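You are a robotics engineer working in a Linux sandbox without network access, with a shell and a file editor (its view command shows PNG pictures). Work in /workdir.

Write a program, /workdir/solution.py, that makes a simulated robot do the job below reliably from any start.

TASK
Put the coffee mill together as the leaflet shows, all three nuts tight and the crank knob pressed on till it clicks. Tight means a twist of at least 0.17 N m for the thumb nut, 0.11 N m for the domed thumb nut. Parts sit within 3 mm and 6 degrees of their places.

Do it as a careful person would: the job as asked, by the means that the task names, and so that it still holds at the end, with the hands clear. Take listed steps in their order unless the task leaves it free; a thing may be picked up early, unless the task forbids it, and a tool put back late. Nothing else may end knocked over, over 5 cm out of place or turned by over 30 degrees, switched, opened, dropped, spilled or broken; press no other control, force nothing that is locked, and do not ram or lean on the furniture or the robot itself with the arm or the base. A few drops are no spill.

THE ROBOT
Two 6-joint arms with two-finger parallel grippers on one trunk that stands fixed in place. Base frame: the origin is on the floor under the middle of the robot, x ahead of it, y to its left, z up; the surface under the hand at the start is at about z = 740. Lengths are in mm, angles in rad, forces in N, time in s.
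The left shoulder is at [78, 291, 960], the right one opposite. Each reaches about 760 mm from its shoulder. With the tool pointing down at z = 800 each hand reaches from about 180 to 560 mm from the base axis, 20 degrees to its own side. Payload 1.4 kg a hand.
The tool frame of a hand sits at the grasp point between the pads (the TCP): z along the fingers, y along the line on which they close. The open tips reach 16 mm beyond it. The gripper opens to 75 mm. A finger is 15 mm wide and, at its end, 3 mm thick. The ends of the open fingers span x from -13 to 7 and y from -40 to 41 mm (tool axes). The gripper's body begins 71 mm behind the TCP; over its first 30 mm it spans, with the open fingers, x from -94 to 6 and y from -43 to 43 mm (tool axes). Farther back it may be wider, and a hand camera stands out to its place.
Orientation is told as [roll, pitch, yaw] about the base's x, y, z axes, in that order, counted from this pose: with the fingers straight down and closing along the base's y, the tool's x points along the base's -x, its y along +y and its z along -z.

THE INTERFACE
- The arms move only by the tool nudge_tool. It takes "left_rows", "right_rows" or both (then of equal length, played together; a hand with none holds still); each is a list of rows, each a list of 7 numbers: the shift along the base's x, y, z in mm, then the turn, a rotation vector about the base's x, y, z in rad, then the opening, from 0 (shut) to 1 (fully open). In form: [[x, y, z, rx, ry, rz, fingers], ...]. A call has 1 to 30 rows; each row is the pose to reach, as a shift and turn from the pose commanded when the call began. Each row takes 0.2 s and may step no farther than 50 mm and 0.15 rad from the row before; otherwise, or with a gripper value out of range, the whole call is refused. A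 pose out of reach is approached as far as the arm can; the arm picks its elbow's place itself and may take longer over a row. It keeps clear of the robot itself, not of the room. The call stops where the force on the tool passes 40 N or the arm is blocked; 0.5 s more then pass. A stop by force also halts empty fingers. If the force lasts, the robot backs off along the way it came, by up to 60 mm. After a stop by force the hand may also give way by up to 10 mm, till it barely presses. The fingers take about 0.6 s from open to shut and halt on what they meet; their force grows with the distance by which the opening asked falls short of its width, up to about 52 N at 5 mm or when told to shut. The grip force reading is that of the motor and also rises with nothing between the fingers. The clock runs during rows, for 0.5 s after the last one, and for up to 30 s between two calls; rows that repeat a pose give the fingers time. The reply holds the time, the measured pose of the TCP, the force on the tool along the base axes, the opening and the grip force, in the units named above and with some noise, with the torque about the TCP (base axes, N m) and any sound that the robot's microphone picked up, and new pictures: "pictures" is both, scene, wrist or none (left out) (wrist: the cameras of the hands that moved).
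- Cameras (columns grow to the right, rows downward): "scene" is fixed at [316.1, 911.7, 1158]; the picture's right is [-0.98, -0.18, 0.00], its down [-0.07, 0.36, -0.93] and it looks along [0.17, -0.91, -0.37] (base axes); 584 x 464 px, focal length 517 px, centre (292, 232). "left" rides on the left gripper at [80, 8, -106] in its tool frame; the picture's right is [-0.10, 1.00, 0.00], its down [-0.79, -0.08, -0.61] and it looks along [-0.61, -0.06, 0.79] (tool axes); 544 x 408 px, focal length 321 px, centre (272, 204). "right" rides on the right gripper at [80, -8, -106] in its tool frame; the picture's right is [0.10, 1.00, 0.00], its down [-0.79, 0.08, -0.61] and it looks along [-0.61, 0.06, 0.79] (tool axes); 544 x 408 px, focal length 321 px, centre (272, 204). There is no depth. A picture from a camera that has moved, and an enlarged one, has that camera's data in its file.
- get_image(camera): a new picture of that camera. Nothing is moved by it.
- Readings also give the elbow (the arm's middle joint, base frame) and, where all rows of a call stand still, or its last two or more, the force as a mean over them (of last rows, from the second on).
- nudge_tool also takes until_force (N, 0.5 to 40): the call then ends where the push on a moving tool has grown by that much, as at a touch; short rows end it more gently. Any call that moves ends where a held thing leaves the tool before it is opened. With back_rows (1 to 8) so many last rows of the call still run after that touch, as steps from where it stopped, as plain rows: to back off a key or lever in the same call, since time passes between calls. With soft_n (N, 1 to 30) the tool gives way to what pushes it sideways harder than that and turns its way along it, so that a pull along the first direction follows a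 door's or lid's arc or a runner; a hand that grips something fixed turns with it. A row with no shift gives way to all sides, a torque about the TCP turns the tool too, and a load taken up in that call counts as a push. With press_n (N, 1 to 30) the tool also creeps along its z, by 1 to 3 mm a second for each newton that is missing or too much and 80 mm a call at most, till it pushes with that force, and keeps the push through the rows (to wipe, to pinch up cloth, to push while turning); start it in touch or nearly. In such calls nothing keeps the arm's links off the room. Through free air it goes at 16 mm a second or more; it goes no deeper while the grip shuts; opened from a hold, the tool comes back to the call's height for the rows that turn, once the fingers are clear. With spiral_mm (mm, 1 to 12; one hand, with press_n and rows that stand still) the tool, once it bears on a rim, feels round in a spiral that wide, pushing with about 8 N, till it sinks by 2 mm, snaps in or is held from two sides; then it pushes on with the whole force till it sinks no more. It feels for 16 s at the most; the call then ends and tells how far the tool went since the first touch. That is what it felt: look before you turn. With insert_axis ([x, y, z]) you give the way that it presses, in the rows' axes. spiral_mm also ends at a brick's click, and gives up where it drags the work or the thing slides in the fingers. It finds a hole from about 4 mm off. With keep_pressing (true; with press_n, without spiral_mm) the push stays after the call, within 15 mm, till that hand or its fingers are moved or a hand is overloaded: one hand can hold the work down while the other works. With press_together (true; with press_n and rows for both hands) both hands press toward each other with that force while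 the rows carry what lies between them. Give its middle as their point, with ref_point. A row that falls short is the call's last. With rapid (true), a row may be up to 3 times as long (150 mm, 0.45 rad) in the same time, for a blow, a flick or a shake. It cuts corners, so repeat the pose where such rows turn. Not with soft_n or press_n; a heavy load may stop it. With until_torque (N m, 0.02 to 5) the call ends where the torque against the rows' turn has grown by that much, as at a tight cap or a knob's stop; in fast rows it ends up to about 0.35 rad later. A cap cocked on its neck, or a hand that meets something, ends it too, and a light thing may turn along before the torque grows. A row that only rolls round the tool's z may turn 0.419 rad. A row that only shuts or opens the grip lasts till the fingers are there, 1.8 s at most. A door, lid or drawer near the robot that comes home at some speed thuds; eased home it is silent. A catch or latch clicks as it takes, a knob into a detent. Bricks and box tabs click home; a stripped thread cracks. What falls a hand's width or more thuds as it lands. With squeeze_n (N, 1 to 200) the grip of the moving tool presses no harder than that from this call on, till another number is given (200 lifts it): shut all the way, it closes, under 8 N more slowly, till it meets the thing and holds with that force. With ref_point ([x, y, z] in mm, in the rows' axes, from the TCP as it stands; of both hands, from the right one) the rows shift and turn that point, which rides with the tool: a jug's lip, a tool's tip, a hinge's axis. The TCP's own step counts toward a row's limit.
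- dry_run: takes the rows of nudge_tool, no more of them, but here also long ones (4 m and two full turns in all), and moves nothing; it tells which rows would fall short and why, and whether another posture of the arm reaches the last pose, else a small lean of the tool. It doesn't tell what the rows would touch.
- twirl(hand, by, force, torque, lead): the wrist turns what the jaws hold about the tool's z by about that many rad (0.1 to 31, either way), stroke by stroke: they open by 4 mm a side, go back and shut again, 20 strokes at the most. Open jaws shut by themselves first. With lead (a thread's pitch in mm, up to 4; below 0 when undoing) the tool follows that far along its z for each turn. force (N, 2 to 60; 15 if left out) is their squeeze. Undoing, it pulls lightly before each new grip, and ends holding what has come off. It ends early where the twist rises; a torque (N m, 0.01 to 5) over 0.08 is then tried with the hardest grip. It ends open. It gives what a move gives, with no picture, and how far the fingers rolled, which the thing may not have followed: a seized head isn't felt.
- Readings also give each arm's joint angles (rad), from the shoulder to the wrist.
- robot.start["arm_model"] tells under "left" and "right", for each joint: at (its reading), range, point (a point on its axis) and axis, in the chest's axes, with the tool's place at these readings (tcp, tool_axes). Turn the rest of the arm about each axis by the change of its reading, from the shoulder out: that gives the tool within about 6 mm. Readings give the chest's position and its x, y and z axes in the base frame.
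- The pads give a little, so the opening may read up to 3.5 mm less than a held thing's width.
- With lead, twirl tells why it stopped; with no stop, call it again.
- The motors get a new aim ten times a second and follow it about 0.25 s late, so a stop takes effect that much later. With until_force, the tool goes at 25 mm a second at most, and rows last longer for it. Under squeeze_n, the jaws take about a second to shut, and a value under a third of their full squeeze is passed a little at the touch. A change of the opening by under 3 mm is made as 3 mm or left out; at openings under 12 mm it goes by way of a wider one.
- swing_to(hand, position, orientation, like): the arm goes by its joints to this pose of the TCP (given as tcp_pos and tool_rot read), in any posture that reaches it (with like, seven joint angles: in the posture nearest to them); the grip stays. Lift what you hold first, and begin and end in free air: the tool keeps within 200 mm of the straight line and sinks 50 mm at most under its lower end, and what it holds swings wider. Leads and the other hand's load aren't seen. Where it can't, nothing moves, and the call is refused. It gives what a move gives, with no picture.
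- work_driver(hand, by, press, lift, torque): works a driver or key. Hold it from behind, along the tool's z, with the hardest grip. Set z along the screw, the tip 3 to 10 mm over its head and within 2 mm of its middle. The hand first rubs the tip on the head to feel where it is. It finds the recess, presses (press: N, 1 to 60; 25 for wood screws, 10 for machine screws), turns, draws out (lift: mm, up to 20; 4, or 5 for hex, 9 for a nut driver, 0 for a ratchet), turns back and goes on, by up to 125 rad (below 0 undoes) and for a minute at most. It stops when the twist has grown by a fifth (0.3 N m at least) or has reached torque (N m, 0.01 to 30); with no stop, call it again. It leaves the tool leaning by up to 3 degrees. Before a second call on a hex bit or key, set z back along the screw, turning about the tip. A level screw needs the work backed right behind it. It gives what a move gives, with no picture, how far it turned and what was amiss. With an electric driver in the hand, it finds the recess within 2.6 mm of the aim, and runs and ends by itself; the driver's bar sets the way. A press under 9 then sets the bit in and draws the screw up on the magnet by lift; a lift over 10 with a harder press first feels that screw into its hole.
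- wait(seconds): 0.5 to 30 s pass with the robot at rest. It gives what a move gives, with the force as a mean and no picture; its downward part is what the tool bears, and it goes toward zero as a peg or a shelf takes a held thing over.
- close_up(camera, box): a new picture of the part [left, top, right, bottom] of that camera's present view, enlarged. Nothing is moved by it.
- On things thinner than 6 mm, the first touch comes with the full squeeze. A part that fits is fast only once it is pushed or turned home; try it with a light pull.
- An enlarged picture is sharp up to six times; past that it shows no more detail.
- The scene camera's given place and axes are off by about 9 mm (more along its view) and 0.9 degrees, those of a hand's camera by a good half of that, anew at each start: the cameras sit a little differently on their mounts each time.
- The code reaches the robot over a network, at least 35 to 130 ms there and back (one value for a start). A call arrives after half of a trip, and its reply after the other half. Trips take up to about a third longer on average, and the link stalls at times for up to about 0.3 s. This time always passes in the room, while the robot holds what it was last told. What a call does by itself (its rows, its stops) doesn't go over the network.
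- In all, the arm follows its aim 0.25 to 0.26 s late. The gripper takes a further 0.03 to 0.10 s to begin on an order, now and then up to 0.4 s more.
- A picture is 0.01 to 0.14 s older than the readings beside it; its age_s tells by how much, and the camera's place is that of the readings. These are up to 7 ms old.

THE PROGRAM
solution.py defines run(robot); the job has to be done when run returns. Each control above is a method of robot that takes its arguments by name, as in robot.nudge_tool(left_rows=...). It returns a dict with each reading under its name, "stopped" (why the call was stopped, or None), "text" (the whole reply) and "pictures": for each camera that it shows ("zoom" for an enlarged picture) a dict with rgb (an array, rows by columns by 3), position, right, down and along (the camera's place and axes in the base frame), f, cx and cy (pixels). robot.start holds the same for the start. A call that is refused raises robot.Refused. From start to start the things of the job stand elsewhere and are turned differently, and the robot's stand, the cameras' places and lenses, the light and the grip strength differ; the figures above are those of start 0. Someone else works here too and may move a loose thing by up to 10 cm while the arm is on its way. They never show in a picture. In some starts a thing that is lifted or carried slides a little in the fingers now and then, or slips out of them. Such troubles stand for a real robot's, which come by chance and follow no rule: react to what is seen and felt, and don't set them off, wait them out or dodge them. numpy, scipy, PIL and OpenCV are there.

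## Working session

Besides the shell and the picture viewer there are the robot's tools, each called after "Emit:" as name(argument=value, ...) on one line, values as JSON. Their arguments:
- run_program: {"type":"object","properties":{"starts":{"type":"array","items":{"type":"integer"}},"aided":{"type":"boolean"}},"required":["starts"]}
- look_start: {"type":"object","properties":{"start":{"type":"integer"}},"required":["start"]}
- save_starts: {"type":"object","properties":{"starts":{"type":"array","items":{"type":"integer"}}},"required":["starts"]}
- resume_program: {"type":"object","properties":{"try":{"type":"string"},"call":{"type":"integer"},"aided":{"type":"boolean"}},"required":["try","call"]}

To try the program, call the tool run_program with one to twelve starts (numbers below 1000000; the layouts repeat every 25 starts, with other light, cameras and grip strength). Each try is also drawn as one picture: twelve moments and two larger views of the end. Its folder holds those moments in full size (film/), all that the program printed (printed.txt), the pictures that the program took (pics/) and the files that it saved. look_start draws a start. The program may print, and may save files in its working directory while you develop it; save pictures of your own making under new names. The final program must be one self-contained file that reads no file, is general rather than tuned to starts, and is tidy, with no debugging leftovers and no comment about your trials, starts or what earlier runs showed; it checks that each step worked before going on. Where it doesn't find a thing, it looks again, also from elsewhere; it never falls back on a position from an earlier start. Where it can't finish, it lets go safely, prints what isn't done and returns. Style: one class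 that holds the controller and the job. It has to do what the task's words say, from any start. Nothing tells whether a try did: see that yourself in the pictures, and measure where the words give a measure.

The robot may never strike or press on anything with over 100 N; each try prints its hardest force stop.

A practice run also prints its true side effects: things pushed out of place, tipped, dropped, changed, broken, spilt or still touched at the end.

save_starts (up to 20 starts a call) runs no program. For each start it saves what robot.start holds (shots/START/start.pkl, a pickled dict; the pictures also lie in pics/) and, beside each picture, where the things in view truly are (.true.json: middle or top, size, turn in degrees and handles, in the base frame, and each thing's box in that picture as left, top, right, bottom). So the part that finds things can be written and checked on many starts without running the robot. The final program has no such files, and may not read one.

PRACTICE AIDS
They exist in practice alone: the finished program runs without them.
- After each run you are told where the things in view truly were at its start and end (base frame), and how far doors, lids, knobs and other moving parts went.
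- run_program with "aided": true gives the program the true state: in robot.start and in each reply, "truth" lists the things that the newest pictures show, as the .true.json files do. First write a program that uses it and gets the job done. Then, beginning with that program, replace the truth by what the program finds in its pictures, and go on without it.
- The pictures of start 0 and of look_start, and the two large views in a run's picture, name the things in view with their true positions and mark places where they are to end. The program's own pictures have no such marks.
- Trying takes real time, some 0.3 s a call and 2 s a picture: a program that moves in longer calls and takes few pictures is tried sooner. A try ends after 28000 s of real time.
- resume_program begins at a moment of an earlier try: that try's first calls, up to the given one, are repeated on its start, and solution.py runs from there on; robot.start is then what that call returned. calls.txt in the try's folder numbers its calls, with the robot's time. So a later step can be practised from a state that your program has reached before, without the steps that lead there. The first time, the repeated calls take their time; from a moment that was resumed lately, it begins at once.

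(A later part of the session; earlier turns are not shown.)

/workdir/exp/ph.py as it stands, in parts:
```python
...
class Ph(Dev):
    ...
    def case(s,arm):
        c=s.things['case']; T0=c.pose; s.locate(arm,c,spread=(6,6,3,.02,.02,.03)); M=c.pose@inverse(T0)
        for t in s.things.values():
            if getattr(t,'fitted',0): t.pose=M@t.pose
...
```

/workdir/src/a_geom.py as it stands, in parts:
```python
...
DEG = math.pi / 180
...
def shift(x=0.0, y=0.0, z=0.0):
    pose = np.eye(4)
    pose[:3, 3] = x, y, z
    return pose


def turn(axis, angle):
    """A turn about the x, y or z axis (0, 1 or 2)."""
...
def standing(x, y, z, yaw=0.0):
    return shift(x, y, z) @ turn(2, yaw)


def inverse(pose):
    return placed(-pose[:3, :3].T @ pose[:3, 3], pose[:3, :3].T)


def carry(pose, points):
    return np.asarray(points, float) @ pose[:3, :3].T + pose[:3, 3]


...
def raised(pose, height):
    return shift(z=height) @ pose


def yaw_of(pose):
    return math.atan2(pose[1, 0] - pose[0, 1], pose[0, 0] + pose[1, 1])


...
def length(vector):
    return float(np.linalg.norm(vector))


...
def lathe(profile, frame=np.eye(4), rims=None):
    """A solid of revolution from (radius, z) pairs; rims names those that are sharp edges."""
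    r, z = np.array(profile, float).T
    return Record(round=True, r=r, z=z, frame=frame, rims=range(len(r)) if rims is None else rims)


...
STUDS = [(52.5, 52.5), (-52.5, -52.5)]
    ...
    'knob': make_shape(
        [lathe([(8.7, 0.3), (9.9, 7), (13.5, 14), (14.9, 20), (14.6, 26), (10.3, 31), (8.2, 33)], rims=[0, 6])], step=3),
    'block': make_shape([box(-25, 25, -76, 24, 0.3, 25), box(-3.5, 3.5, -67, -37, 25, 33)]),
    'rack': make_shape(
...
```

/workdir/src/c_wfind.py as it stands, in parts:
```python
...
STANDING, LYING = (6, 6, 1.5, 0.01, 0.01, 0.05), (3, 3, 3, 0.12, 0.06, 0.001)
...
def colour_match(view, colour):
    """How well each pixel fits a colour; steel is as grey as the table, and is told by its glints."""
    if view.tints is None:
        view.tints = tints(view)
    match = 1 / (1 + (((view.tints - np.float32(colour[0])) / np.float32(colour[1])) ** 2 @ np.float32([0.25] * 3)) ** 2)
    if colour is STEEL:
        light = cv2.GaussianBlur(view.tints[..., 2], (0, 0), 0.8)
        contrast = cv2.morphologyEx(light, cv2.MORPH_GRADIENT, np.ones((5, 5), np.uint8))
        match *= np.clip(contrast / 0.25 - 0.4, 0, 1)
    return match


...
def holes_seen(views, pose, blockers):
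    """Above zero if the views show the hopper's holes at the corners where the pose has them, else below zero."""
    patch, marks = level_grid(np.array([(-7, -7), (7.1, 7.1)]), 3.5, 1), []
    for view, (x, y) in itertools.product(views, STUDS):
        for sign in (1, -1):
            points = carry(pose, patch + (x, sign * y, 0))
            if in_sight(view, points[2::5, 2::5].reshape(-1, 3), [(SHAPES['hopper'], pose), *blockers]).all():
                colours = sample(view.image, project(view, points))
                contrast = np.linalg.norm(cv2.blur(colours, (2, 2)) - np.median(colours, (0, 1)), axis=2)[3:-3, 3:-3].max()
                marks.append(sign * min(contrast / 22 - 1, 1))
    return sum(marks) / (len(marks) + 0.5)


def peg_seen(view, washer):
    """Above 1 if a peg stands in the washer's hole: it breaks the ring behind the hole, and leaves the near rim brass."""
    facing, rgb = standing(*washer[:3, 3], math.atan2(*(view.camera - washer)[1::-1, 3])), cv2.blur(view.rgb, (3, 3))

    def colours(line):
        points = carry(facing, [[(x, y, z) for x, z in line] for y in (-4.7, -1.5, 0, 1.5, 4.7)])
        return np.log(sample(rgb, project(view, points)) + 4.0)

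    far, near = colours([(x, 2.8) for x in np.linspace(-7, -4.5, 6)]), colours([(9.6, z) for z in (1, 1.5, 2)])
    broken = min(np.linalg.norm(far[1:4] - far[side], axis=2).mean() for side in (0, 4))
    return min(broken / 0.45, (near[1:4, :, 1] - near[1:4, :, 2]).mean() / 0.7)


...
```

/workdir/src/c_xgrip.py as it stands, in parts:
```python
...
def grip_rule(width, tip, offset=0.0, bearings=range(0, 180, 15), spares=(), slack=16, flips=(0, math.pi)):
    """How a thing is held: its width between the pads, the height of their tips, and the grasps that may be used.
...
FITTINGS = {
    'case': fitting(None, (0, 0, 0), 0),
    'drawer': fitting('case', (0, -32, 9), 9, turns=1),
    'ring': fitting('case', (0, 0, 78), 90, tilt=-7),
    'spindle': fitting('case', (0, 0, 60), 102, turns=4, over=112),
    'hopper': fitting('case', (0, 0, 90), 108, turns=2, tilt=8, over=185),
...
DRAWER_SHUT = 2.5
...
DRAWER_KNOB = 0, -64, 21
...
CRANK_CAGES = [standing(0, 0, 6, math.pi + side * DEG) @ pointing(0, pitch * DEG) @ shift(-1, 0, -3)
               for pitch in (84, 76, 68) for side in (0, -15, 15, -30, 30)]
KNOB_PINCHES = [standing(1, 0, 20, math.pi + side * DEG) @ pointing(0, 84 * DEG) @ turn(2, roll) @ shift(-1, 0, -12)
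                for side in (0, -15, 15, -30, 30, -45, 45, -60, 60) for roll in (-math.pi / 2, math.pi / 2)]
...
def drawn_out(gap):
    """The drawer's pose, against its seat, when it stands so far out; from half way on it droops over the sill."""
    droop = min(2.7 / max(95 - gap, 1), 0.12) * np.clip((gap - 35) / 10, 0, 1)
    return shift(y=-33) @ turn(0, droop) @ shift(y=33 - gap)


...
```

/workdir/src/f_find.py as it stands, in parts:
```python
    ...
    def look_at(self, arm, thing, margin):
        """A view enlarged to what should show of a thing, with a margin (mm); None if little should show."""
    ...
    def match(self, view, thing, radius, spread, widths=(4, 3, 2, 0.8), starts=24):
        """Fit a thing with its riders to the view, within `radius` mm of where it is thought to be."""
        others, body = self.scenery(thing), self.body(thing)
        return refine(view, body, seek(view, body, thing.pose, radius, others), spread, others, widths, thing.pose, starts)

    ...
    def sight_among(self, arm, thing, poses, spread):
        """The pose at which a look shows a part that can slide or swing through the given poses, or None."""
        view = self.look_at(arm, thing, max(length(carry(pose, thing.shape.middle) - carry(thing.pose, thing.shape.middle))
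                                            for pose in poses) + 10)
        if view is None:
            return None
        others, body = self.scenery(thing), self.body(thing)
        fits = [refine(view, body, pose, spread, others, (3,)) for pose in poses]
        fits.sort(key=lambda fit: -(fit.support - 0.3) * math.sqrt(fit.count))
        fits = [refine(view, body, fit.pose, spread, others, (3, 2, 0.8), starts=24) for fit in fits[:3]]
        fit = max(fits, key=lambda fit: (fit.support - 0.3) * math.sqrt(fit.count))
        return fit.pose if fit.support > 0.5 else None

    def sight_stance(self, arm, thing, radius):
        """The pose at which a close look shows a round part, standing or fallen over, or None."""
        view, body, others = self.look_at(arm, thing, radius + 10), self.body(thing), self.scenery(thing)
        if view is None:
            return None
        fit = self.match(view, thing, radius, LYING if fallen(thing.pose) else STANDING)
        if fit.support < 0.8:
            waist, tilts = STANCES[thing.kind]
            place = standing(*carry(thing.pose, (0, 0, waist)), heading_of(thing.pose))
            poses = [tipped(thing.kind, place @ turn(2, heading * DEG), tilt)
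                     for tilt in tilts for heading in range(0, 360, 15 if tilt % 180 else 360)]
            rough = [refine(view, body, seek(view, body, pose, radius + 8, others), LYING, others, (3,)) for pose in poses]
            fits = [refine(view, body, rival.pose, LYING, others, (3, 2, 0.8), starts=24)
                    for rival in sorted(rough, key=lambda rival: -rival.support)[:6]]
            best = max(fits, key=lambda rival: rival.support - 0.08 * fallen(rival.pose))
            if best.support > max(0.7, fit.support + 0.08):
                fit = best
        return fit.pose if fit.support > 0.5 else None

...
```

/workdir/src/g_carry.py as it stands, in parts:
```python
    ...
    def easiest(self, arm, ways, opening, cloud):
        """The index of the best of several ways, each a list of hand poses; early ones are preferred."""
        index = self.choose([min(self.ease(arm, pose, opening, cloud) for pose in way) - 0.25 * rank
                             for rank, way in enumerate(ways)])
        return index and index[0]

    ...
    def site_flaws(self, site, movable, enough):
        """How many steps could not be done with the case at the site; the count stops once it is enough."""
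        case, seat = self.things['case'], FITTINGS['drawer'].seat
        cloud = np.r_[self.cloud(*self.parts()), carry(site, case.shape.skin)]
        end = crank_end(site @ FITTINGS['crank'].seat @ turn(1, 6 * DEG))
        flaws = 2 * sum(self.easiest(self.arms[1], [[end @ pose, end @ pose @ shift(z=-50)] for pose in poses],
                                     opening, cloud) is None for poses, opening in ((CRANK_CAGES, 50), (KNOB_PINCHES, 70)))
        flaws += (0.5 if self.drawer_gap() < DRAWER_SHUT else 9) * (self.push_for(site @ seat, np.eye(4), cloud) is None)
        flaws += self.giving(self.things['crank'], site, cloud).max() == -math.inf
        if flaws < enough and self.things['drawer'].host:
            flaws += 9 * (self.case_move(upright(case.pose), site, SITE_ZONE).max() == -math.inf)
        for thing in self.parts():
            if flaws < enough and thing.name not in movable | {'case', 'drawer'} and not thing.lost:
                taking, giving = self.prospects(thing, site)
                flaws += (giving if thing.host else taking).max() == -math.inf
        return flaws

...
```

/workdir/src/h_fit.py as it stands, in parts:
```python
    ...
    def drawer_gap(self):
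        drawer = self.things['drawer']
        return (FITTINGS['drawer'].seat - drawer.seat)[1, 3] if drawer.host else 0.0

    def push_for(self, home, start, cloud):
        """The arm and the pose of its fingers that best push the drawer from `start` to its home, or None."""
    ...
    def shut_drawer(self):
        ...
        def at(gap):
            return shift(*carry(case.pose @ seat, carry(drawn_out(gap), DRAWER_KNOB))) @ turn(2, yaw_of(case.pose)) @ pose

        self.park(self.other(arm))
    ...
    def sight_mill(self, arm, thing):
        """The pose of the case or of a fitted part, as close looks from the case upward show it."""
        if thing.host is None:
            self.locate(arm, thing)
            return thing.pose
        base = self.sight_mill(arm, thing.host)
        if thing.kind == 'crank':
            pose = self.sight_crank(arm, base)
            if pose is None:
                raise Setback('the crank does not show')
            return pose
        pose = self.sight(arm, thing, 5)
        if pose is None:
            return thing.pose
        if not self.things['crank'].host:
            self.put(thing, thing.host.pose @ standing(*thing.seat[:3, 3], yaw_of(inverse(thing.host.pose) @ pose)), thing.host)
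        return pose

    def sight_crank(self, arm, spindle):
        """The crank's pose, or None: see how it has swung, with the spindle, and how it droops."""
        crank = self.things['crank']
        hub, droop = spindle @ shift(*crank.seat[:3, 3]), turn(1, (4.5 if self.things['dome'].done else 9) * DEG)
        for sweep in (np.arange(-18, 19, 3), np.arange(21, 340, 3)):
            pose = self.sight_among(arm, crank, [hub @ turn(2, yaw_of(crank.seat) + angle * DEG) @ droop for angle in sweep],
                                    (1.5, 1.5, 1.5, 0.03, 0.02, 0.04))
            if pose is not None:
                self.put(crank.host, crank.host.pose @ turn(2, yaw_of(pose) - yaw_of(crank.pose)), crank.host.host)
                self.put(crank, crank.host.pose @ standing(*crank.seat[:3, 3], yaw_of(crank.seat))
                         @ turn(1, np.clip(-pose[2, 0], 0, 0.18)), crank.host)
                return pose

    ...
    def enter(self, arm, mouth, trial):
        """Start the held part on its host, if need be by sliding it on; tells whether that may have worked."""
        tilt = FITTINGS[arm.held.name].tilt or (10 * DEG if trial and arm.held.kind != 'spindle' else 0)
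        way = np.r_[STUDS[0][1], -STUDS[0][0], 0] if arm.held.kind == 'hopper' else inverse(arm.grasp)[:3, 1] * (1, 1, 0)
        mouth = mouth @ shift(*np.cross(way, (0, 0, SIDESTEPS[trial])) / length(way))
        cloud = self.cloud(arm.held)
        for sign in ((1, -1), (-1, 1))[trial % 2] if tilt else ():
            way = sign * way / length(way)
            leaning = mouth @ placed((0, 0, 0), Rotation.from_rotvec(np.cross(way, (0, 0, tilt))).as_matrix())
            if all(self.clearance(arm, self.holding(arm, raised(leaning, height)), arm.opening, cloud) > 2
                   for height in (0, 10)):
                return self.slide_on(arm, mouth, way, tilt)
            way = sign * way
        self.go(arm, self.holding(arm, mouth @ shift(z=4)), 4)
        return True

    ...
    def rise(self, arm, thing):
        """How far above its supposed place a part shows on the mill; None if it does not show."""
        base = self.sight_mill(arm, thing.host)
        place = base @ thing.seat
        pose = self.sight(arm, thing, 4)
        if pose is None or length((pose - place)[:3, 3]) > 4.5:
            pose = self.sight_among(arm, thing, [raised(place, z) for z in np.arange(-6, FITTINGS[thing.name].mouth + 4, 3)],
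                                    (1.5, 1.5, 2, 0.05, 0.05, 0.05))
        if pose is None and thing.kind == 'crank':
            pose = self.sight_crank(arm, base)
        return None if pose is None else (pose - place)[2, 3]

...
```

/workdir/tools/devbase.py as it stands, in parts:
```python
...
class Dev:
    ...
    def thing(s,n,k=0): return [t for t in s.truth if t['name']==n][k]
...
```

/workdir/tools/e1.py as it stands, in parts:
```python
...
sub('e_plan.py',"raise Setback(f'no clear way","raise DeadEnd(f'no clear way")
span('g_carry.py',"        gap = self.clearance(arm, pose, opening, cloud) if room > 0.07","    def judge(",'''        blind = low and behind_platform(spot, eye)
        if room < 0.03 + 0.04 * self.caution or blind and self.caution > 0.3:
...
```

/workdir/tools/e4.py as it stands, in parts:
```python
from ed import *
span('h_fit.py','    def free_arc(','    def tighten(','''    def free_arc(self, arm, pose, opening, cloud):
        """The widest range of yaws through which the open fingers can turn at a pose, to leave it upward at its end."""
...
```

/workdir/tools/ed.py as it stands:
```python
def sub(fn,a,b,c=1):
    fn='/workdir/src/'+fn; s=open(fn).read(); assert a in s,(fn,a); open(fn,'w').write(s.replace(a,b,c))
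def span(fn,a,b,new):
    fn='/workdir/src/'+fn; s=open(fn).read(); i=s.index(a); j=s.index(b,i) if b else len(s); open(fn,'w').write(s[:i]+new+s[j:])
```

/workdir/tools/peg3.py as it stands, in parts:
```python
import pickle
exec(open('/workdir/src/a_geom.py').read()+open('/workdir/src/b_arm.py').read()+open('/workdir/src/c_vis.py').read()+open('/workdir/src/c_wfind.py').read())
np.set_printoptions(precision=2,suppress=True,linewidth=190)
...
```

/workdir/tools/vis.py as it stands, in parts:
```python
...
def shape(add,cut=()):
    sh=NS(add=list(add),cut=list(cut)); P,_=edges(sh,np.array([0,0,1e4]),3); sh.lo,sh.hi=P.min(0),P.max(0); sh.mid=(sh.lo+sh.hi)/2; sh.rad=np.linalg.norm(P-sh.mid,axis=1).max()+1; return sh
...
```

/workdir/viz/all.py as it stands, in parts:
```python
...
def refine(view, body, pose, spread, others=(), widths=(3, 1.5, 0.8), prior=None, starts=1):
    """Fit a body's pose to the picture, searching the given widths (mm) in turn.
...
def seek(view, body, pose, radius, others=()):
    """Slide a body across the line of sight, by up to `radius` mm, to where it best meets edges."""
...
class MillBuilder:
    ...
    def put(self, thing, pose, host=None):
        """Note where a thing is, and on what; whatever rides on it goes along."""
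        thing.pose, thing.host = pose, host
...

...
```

```bash
cd /workdir && cat src/[a-z]_*.py > /tmp/before.py && cat > /tmp/p3.py <<'EOF'
from ed import *
sub('a_geom.py',"""        [lathe([(8.7, 0.3), (9.9, 7), (13.5, 14), (14.9, 20), (14.6, 26), (10.3, 31), (8.2, 33)], rims=[0, 6])], step=3),""",
"""        [lathe([(8.7, 0.3), (9.9, 7), (13.5, 14), (14.9, 20), (14.6, 26), (10.3, 31), (8.2, 33)], rims=[0, 6])],
        step=3),""")
sub('c_wfind.py',"""    match = 1 / (1 + (((view.tints - np.float32(colour[0])) / np.float32(colour[1])) ** 2 @ np.float32([0.25] * 3)) ** 2)
""","""    mean, spread = np.float32(colour)
    match = 1 / (1 + (((view.tints - mean) / spread) ** 2 @ np.float32([0.25] * 3)) ** 2)
""")
sub('c_wfind.py',"""                contrast = np.linalg.norm(cv2.blur(colours, (2, 2)) - np.median(colours, (0, 1)), axis=2)[3:-3, 3:-3].max()
                marks.append(sign * min(contrast / 22 - 1, 1))""","""                contrast = np.linalg.norm(cv2.blur(colours, (2, 2)) - np.median(colours, (0, 1)), axis=2)
                marks.append(sign * min(contrast[3:-3, 3:-3].max() / 22 - 1, 1))""")
sub('c_wfind.py','''"""Above 1 if a peg stands in the washer's hole: it breaks the ring behind the hole, and leaves the near rim brass."""''','''"""Above 1 if a peg stands in the washer's hole: it hides the ring behind the hole, but not the near rim."""''')
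sub('f_find.py',"""        return refine(view, body, seek(view, body, thing.pose, radius, others), spread, others, widths, thing.pose, starts)""",
"""        rough = seek(view, body, thing.pose, radius, others)
        return refine(view, body, rough, spread, others, widths, thing.pose, starts)""")
sub('f_find.py',"""        view = self.look_at(arm, thing, max(length(carry(pose, thing.shape.middle) - carry(thing.pose, thing.shape.middle))
                                            for pose in poses) + 10)
""","""        middle = carry(thing.pose, thing.shape.middle)
        view = self.look_at(arm, thing, max(length(carry(pose, thing.shape.middle) - middle) for pose in poses) + 10)
""")
sub('f_find.py',"""            rough = [refine(view, body, seek(view, body, pose, radius + 8, others), LYING, others, (3,)) for pose in poses]""",
"""            rough = [refine(view, body, seek(view, body, pose, radius + 8, others), LYING, others, (3,))
                     for pose in poses]""")
sub('g_carry.py',"""        flaws = 2 * sum(self.easiest(self.arms[1], [[end @ pose, end @ pose @ shift(z=-50)] for pose in poses],
                                     opening, cloud) is None for poses, opening in ((CRANK_CAGES, 50), (KNOB_PINCHES, 70)))
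        flaws += (0.5 if self.drawer_gap() < DRAWER_SHUT else 9) * (self.push_for(site @ seat, np.eye(4), cloud) is None)
""","""        flaws = 0
        for poses, opening in ((CRANK_CAGES, 50), (KNOB_PINCHES, 70)):
            ways = [[end @ pose, end @ pose @ shift(z=-50)] for pose in poses]
            flaws += 2 * (self.easiest(self.arms[1], ways, opening, cloud) is None)
        if self.push_for(site @ seat, np.eye(4), cloud) is None:
            flaws += 0.5 if self.drawer_gap() < DRAWER_SHUT else 9
""")
sub('h_fit.py',"""            return shift(*carry(case.pose @ seat, carry(drawn_out(gap), DRAWER_KNOB))) @ turn(2, yaw_of(case.pose)) @ pose
""","""            knob = carry(case.pose @ seat, carry(drawn_out(gap), DRAWER_KNOB))
            return standing(*knob, yaw_of(case.pose)) @ pose
""")
sub('h_fit.py',"""            self.put(thing, thing.host.pose @ standing(*thing.seat[:3, 3], yaw_of(inverse(thing.host.pose) @ pose)), thing.host)
""","""            host = thing.host
            self.put(thing, host.pose @ standing(*thing.seat[:3, 3], yaw_of(inverse(host.pose) @ pose)), host)
""")
sub('h_fit.py',"""            pose = self.sight_among(arm, crank, [hub @ turn(2, yaw_of(crank.seat) + angle * DEG) @ droop for angle in sweep],
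                                    (1.5, 1.5, 1.5, 0.03, 0.02, 0.04))
""","""            poses = [hub @ turn(2, yaw_of(crank.seat) + angle * DEG) @ droop for angle in sweep]
            pose = self.sight_among(arm, crank, poses, (1.5, 1.5, 1.5, 0.03, 0.02, 0.04))
""")
sub('h_fit.py',"""        way = np.r_[STUDS[0][1], -STUDS[0][0], 0] if arm.held.kind == 'hopper' else inverse(arm.grasp)[:3, 1] * (1, 1, 0)
""","""        way = np.cross((*STUDS[0], 0), (0, 0, 1)) if arm.held.kind == 'hopper' else arm.grasp[1, :3] * (1, 1, 0)
""")
sub('h_fit.py',"""            pose = self.sight_among(arm, thing, [raised(place, z) for z in np.arange(-6, FITTINGS[thing.name].mouth + 4, 3)],
                                    (1.5, 1.5, 2, 0.05, 0.05, 0.05))
""","""            poses = [raised(place, z) for z in np.arange(-6, FITTINGS[thing.name].mouth + 4, 3)]
            pose = self.sight_among(arm, thing, poses, (1.5, 1.5, 2, 0.05, 0.05, 0.05))
""")
EOF
PYTHONPATH=/workdir/tools python /tmp/p3.py; cat src/c_xgrip.py; python -c "
import numpy as np
print(np.cross((52.5,52.5,0),(0,0,1)))"
```

```text
# ---------------------------------------------------------------- holding and fitting

def pinch(offset, tip, yaw=0.0, pitch=0.0):
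    """The hand's pose, in a thing's frame, with its fingertips on both sides of the point (0, offset, tip)."""
    back = np.interp(pitch / DEG, [-30, -20, 10, 30, 38, 53], [4, 7, 7, 2.5, 1, -2])
    rise = max(0.0, -12.5 * math.sin(pitch))
    return standing(0, offset, tip + rise, yaw) @ shift(-back) @ pointing(0, pitch) @ shift(-8, 0, -15.5)


PITCH_HANDICAPS = {-30: 12, -20: 9, 0: 1.5, 13: 0, 25: 3, 35: 7, 41: 9, 44: 10, 48: 11, 52: 13, 56: 14}


def grip_rule(width, tip, offset=0.0, bearings=range(0, 180, 15), spares=(), slack=16, flips=(0, math.pi)):
    """How a thing is held: its width between the pads, the height of their tips, and the grasps that may be used.

    The spares are further places to take it by; only the steep grasps at the others are good for fitting it.
    """
    places = ([(width, tip, offset, bearing, flip, 0) for bearing in bearings for flip in flips]
              + [(*spare, flip, 6) for spare in spares for flip in (0, math.pi)])
    grasps = [Record(pose=turn(2, bearing * DEG) @ pinch(offset, tip, flip, pitch * DEG), width=width,
                     opening=width + slack, handicap=handicap + extra)
              for pitch, handicap in PITCH_HANDICAPS.items() for width, tip, offset, bearing, flip, extra in places]
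    return Record(width=width, tip=tip, grasps=grasps, good=np.array([grasp.handicap < 5 for grasp in grasps]))


GRIPS = {'case': grip_rule(43, 81, 43.5, range(0, 360, 90)),
         'drawer': grip_rule(7, 33, -36.5, [0], [(4, 29, 27, 90), (4, 29, 27, -90), (4, 29, 60.2, 0)]),
         'ring': grip_rule(44, 14), 'spindle': grip_rule(10, 64), 'hopper': grip_rule(5, 31, 36.6, range(0, 360, 15), slack=9),
         'nut': grip_rule(22, 13), 'lid': grip_rule(22, 11.5), 'bush': grip_rule(18, 2.5), 'wheel': grip_rule(36, 2),
         'crank': grip_rule(22, 2.5, 0, [0], [(22, 2.5, 0, 0), (8, 9, CRANK_ARM, -90)], flips=[0]),
         'washer': grip_rule(20, -4, 0, range(60, 121, 15)), 'dome': grip_rule(24, 3), 'knob': grip_rule(31, 14)}


# Round parts that can fall over: the height of their waist, and the tilts (degrees) at which they come to rest.
STANCES = {'knob': (20, (0, 75, 95, 126, 180)), 'nut': (18, (0, 90, 180)), 'dome': (7, (0, 90, 132)),
           'bush': (5, (0, 90)), 'ring': (12, (0, 90))}


def tipped(kind, place, tilt):
    """A round part's pose at a tilt (degrees), with its waist over the place and its lowest point on the table."""
    pose = turn(1, tilt * DEG) @ shift(z=-STANCES[kind][0])
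    return standing(*place[:2, 3], TABLE + 0.3 - carry(pose, SHAPES[kind].skin)[:, 2].min(), yaw_of(place)) @ pose


def waist_grasps(kind):
    """Grasps across a round part's waist, from all round."""
    width = GRIPS[kind].width
    return [Record(pose=shift(z=STANCES[kind][0]) @ turn(1, angle * DEG) @ pointing(flip) @ shift(-2, 0, -10),
                   width=width, opening=width + 16, handicap=0) for angle in range(0, 360, 5) for flip in (0, math.pi)]


def fitting(host, seat, mouth, turns=24, tilt=0, rest=None, over=None, torque=None):
    """Where a part belongs on the case, and the heights at which it meets its host, is let go and is carried in.

    It fits in so many turns about its axis; one with little play is set on at a tilt (degrees),
    with the leading edge up if it goes over a peg, and down if it goes into a hole.
    """
    return Record(host=host, seat=shift(*seat), mouth=mouth - seat[2], rest=(rest or seat[2]) - seat[2],
                  over=(over or mouth) - seat[2], turns=np.linspace(0, 2 * math.pi, turns, endpoint=False),
                  tilt=tilt * DEG, torque=torque)


# In the leaflet's order.  The torques are as the wrist reads them, its own friction included.
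FITTINGS = {
    'case': fitting(None, (0, 0, 0), 0),
    'drawer': fitting('case', (0, -32, 9), 9, turns=1),
    'ring': fitting('case', (0, 0, 78), 90, tilt=-7),
    'spindle': fitting('case', (0, 0, 60), 102, turns=4, over=112),
    'hopper': fitting('case', (0, 0, 90), 108, turns=2, tilt=8, over=185),
    'first nut': fitting('case', (*STUDS[0], 94), 108, tilt=10, rest=100, torque=0.32),
    'second nut': fitting('case', (*STUDS[1], 94), 108, tilt=10, rest=100, torque=0.32),
    'lid': fitting('spindle', (0, 0, 124), 190),
    'bush': fitting('spindle', (0, 0, 146), 190),
    'wheel': fitting('spindle', (0, 0, 156), 190),
    'crank': fitting('spindle', (0, 0, 164), 190, turns=1, tilt=10),
    'washer': fitting('spindle', (0, 0, 174), 190, tilt=10, rest=178.5),
    'dome': fitting('spindle', (0, 0, 177.5), 190, tilt=10, rest=184, torque=0.28),
    'knob': fitting('crank', (CRANK_ARM, 0, 170), 185, tilt=10, rest=171),
}
WEIGHTS = {'case': 7.0, 'drawer': 0.9, 'ring': 1.4, 'spindle': 1.1, 'hopper': 2.6, 'nut': 0.5, 'lid': 2.0,
           'crank': 0.8, 'dome': 0.6}
# The flatter the camera's view of a small held part, the nearer it seems: the hand's pitch (degrees) and the error.
SHORTFALL = {'washer': ((25, 34, 41), (0, 3.2, 5.5)), 'dome': ((13, 25), (1, 2)), 'nut': ((15, 25, 45), (0, 0.8, 2.5))}
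# How far across the way that it is slid on a part is set, try by try.
SIDESTEPS = 0, 0, 1.5, -1.5, 3, -3, 4.5, -4.5, 2, -2
HOVER = 22
THREAD_TURNS = 6.2
# The drawer's way in: it starts this far out, and the fingers that hold it can follow it this far.
DRAWER_START, DRAWER_END = shift(y=-109), shift(y=-28)
# The widest gap at which it counts as shut.
DRAWER_SHUT = 2.5
# Poses of the shut fingers on the drawer's knob, leaning away from the case.
DRAWER_KNOB = 0, -64, 21
DRAWER_PUSHES = [turn(0, lean * DEG) @ pinch(0, 0, flip, pitch * DEG)
                 for lean in (20, 35) for pitch in (0, 15, 30) for flip in (0, math.pi)]
# Poses of a level hand at the crank's end: with a finger on each side, and with one above and one below.
CRANK_CAGES = [standing(0, 0, 6, math.pi + side * DEG) @ pointing(0, pitch * DEG) @ shift(-1, 0, -3)
               for pitch in (84, 76, 68) for side in (0, -15, 15, -30, 30)]
KNOB_PINCHES = [standing(1, 0, 20, math.pi + side * DEG) @ pointing(0, 84 * DEG) @ turn(2, roll) @ shift(-1, 0, -12)
                for side in (0, -15, 15, -30, 30, -45, 45, -60, 60) for roll in (-math.pi / 2, math.pi / 2)]
# Poses, in their frames, from which a hand looks over the case, at a fitted part and along the crank.
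PART_VIEWS = [standing(0, 0, height, yaw * DEG) @ shift(-25) @ pointing(0, 13 * DEG)
              for height in (85, 130, 170) for yaw in range(0, 360, 40)]
CASE_VIEWS = [standing(0, 0, 215, yaw * DEG) @ shift(-35) @ pointing() for yaw in (90, 110, 70)]
DRAWER_VIEWS = [standing(0, 0, height, yaw * DEG) @ shift(-85) @ pointing()
                for height in (140, 190) for yaw in (90, 60, 120, 30, 150)]
CRANK_VIEWS = [shift(25, 0, 85) @ pointing(yaw * DEG, pitch * DEG)
               for yaw in (0, 20, 40, 60, 80, 100) for pitch in (10, 25)]
# What has to be free round the case while the drawer goes in, and while the mill is built.
DOCK_ZONE = [box(-91, 91, -91, 91, -1e3, 1e3), box(-48, 48, -215, 0, -1e3, 1e3)]
SITE_ZONE = [box(-103, 103, -103, 103, -1e3, 1e3), box(-40, 40, -130, 0, -1e3, 1e3)]


def in_zone(zone, pose, points, margin=0.0):
    local = carry(inverse(pose), points)
    return np.any([inside(solid, local, margin) for solid in zone], axis=0)


def drawer_at(depth, aside=0.0, yaw=0.0, height=0.0):
    """The drawer's pose, against its seat, on its way in; the yaw (degrees) is about its far end."""
    return DRAWER_START @ standing(aside, 62 + depth, height, yaw * DEG) @ shift(y=-62)


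def drawn_out(gap):
    """The drawer's pose, against its seat, when it stands so far out; from half way on it droops over the sill."""
    droop = min(2.7 / max(95 - gap, 1), 0.12) * np.clip((gap - 35) / 10, 0, 1)
    return shift(y=-33) @ turn(0, droop) @ shift(y=33 - gap)


def lift_from(pose):
    """The poses that a thing passes when it is taken from here or set down here."""
    return [raised(pose, 50), raised(pose, 5)]


def ways_in(name, site):
    """For each turn in which a part fits, the poses that it passes on its way on to a case at the site."""
    rule = FITTINGS[name]
    passed = ([drawer_at(0, height=45), drawer_at(8, -3, 7), drawer_at(8, 3, -7), DRAWER_END] if name == 'drawer'
              else [shift(z=rule.over + HOVER + 5), shift(z=rule.rest + 5)])
    return [[site @ rule.seat @ turn(2, spin) @ pose for pose in passed] for spin in rule.turns]


def awkwardness(name):
    """A handicap for each turn and grasp: the knob goes on best where the camera sees the crank from the side."""
    rule, grasps = FITTINGS[name], GRIPS[name.split()[-1]].grasps
    return 16 * (name == 'knob') * np.abs([[[(turn(2, spin) @ grasp.pose)[1, 1] for grasp in grasps]]
                                           for spin in rule.turns])


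def crank_end(pose):
    return standing(*carry(pose, (CRANK_ARM, 0, 0)), yaw_of(pose))
[ 52.5 -52.5   0. ]
```

```bash
cd /workdir && cat > /tmp/p4.py <<'EOF'
from ed import *
sub('c_xgrip.py',"""         'ring': grip_rule(44, 14), 'spindle': grip_rule(10, 64), 'hopper': grip_rule(5, 31, 36.6, range(0, 360, 15), slack=9),
""","""         'ring': grip_rule(44, 14), 'spindle': grip_rule(10, 64),
         'hopper': grip_rule(5, 31, 36.6, range(0, 360, 15), slack=9),
""")
EOF
PYTHONPATH=/workdir/tools python /tmp/p4.py; cat src/[a-z]_*.py > solution.py; awk 'length>120' solution.py; python - <<'EOF'
import ast,builtins,re
src=open('/workdir/solution.py').read(); t=ast.parse(src)
ns={}; exec(compile(src,'s','exec'),ns)
# undefined global names / unused definitions
import symtable
def walk(s):
    for y in s.get_symbols():
        if y.is_global() and y.is_referenced() and y.get_name() not in ns and not hasattr(builtins,y.get_name()): print('UNDEF',y.get_name(),s.get_name())
    for c in s.get_children(): walk(c)
walk(symtable.symtable(src,'s','exec'))
for n in ast.walk(t):
    if isinstance(n,ast.FunctionDef) and len(re.findall(r'\b'+n.name+r'\b',src))<2: print('unused',n.name)
for k in ns:
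    if k.isupper() and len(re.findall(r'\b'+k+r'\b',src))<2: print('unused',k)
EOF
(cd tools; timeout 300 python rdry.py 12 > /tmp/d1.txt 2>&1 & timeout 300 python rdry.py 4 > /tmp/d2.txt 2>&1; wait); cat /tmp/d1.txt /tmp/d2.txt; mkdir -p old/src_054; cp src/*.py old/src_054/; cp solution.py old/final_v1.py
```

```text
UNDEF stud top
UNDEF x top
UNDEF y top
UNDEF lean top
UNDEF pitch top
UNDEF flip top
UNDEF side top
UNDEF roll top
UNDEF height top
UNDEF yaw top
12 112 1346s cpu82 rel 2 mv 1 set 0 poor 0 crash 0 OK
4 104 1441s cpu140 rel 8 mv 1 set 0 poor 0 crash 0 OK
```

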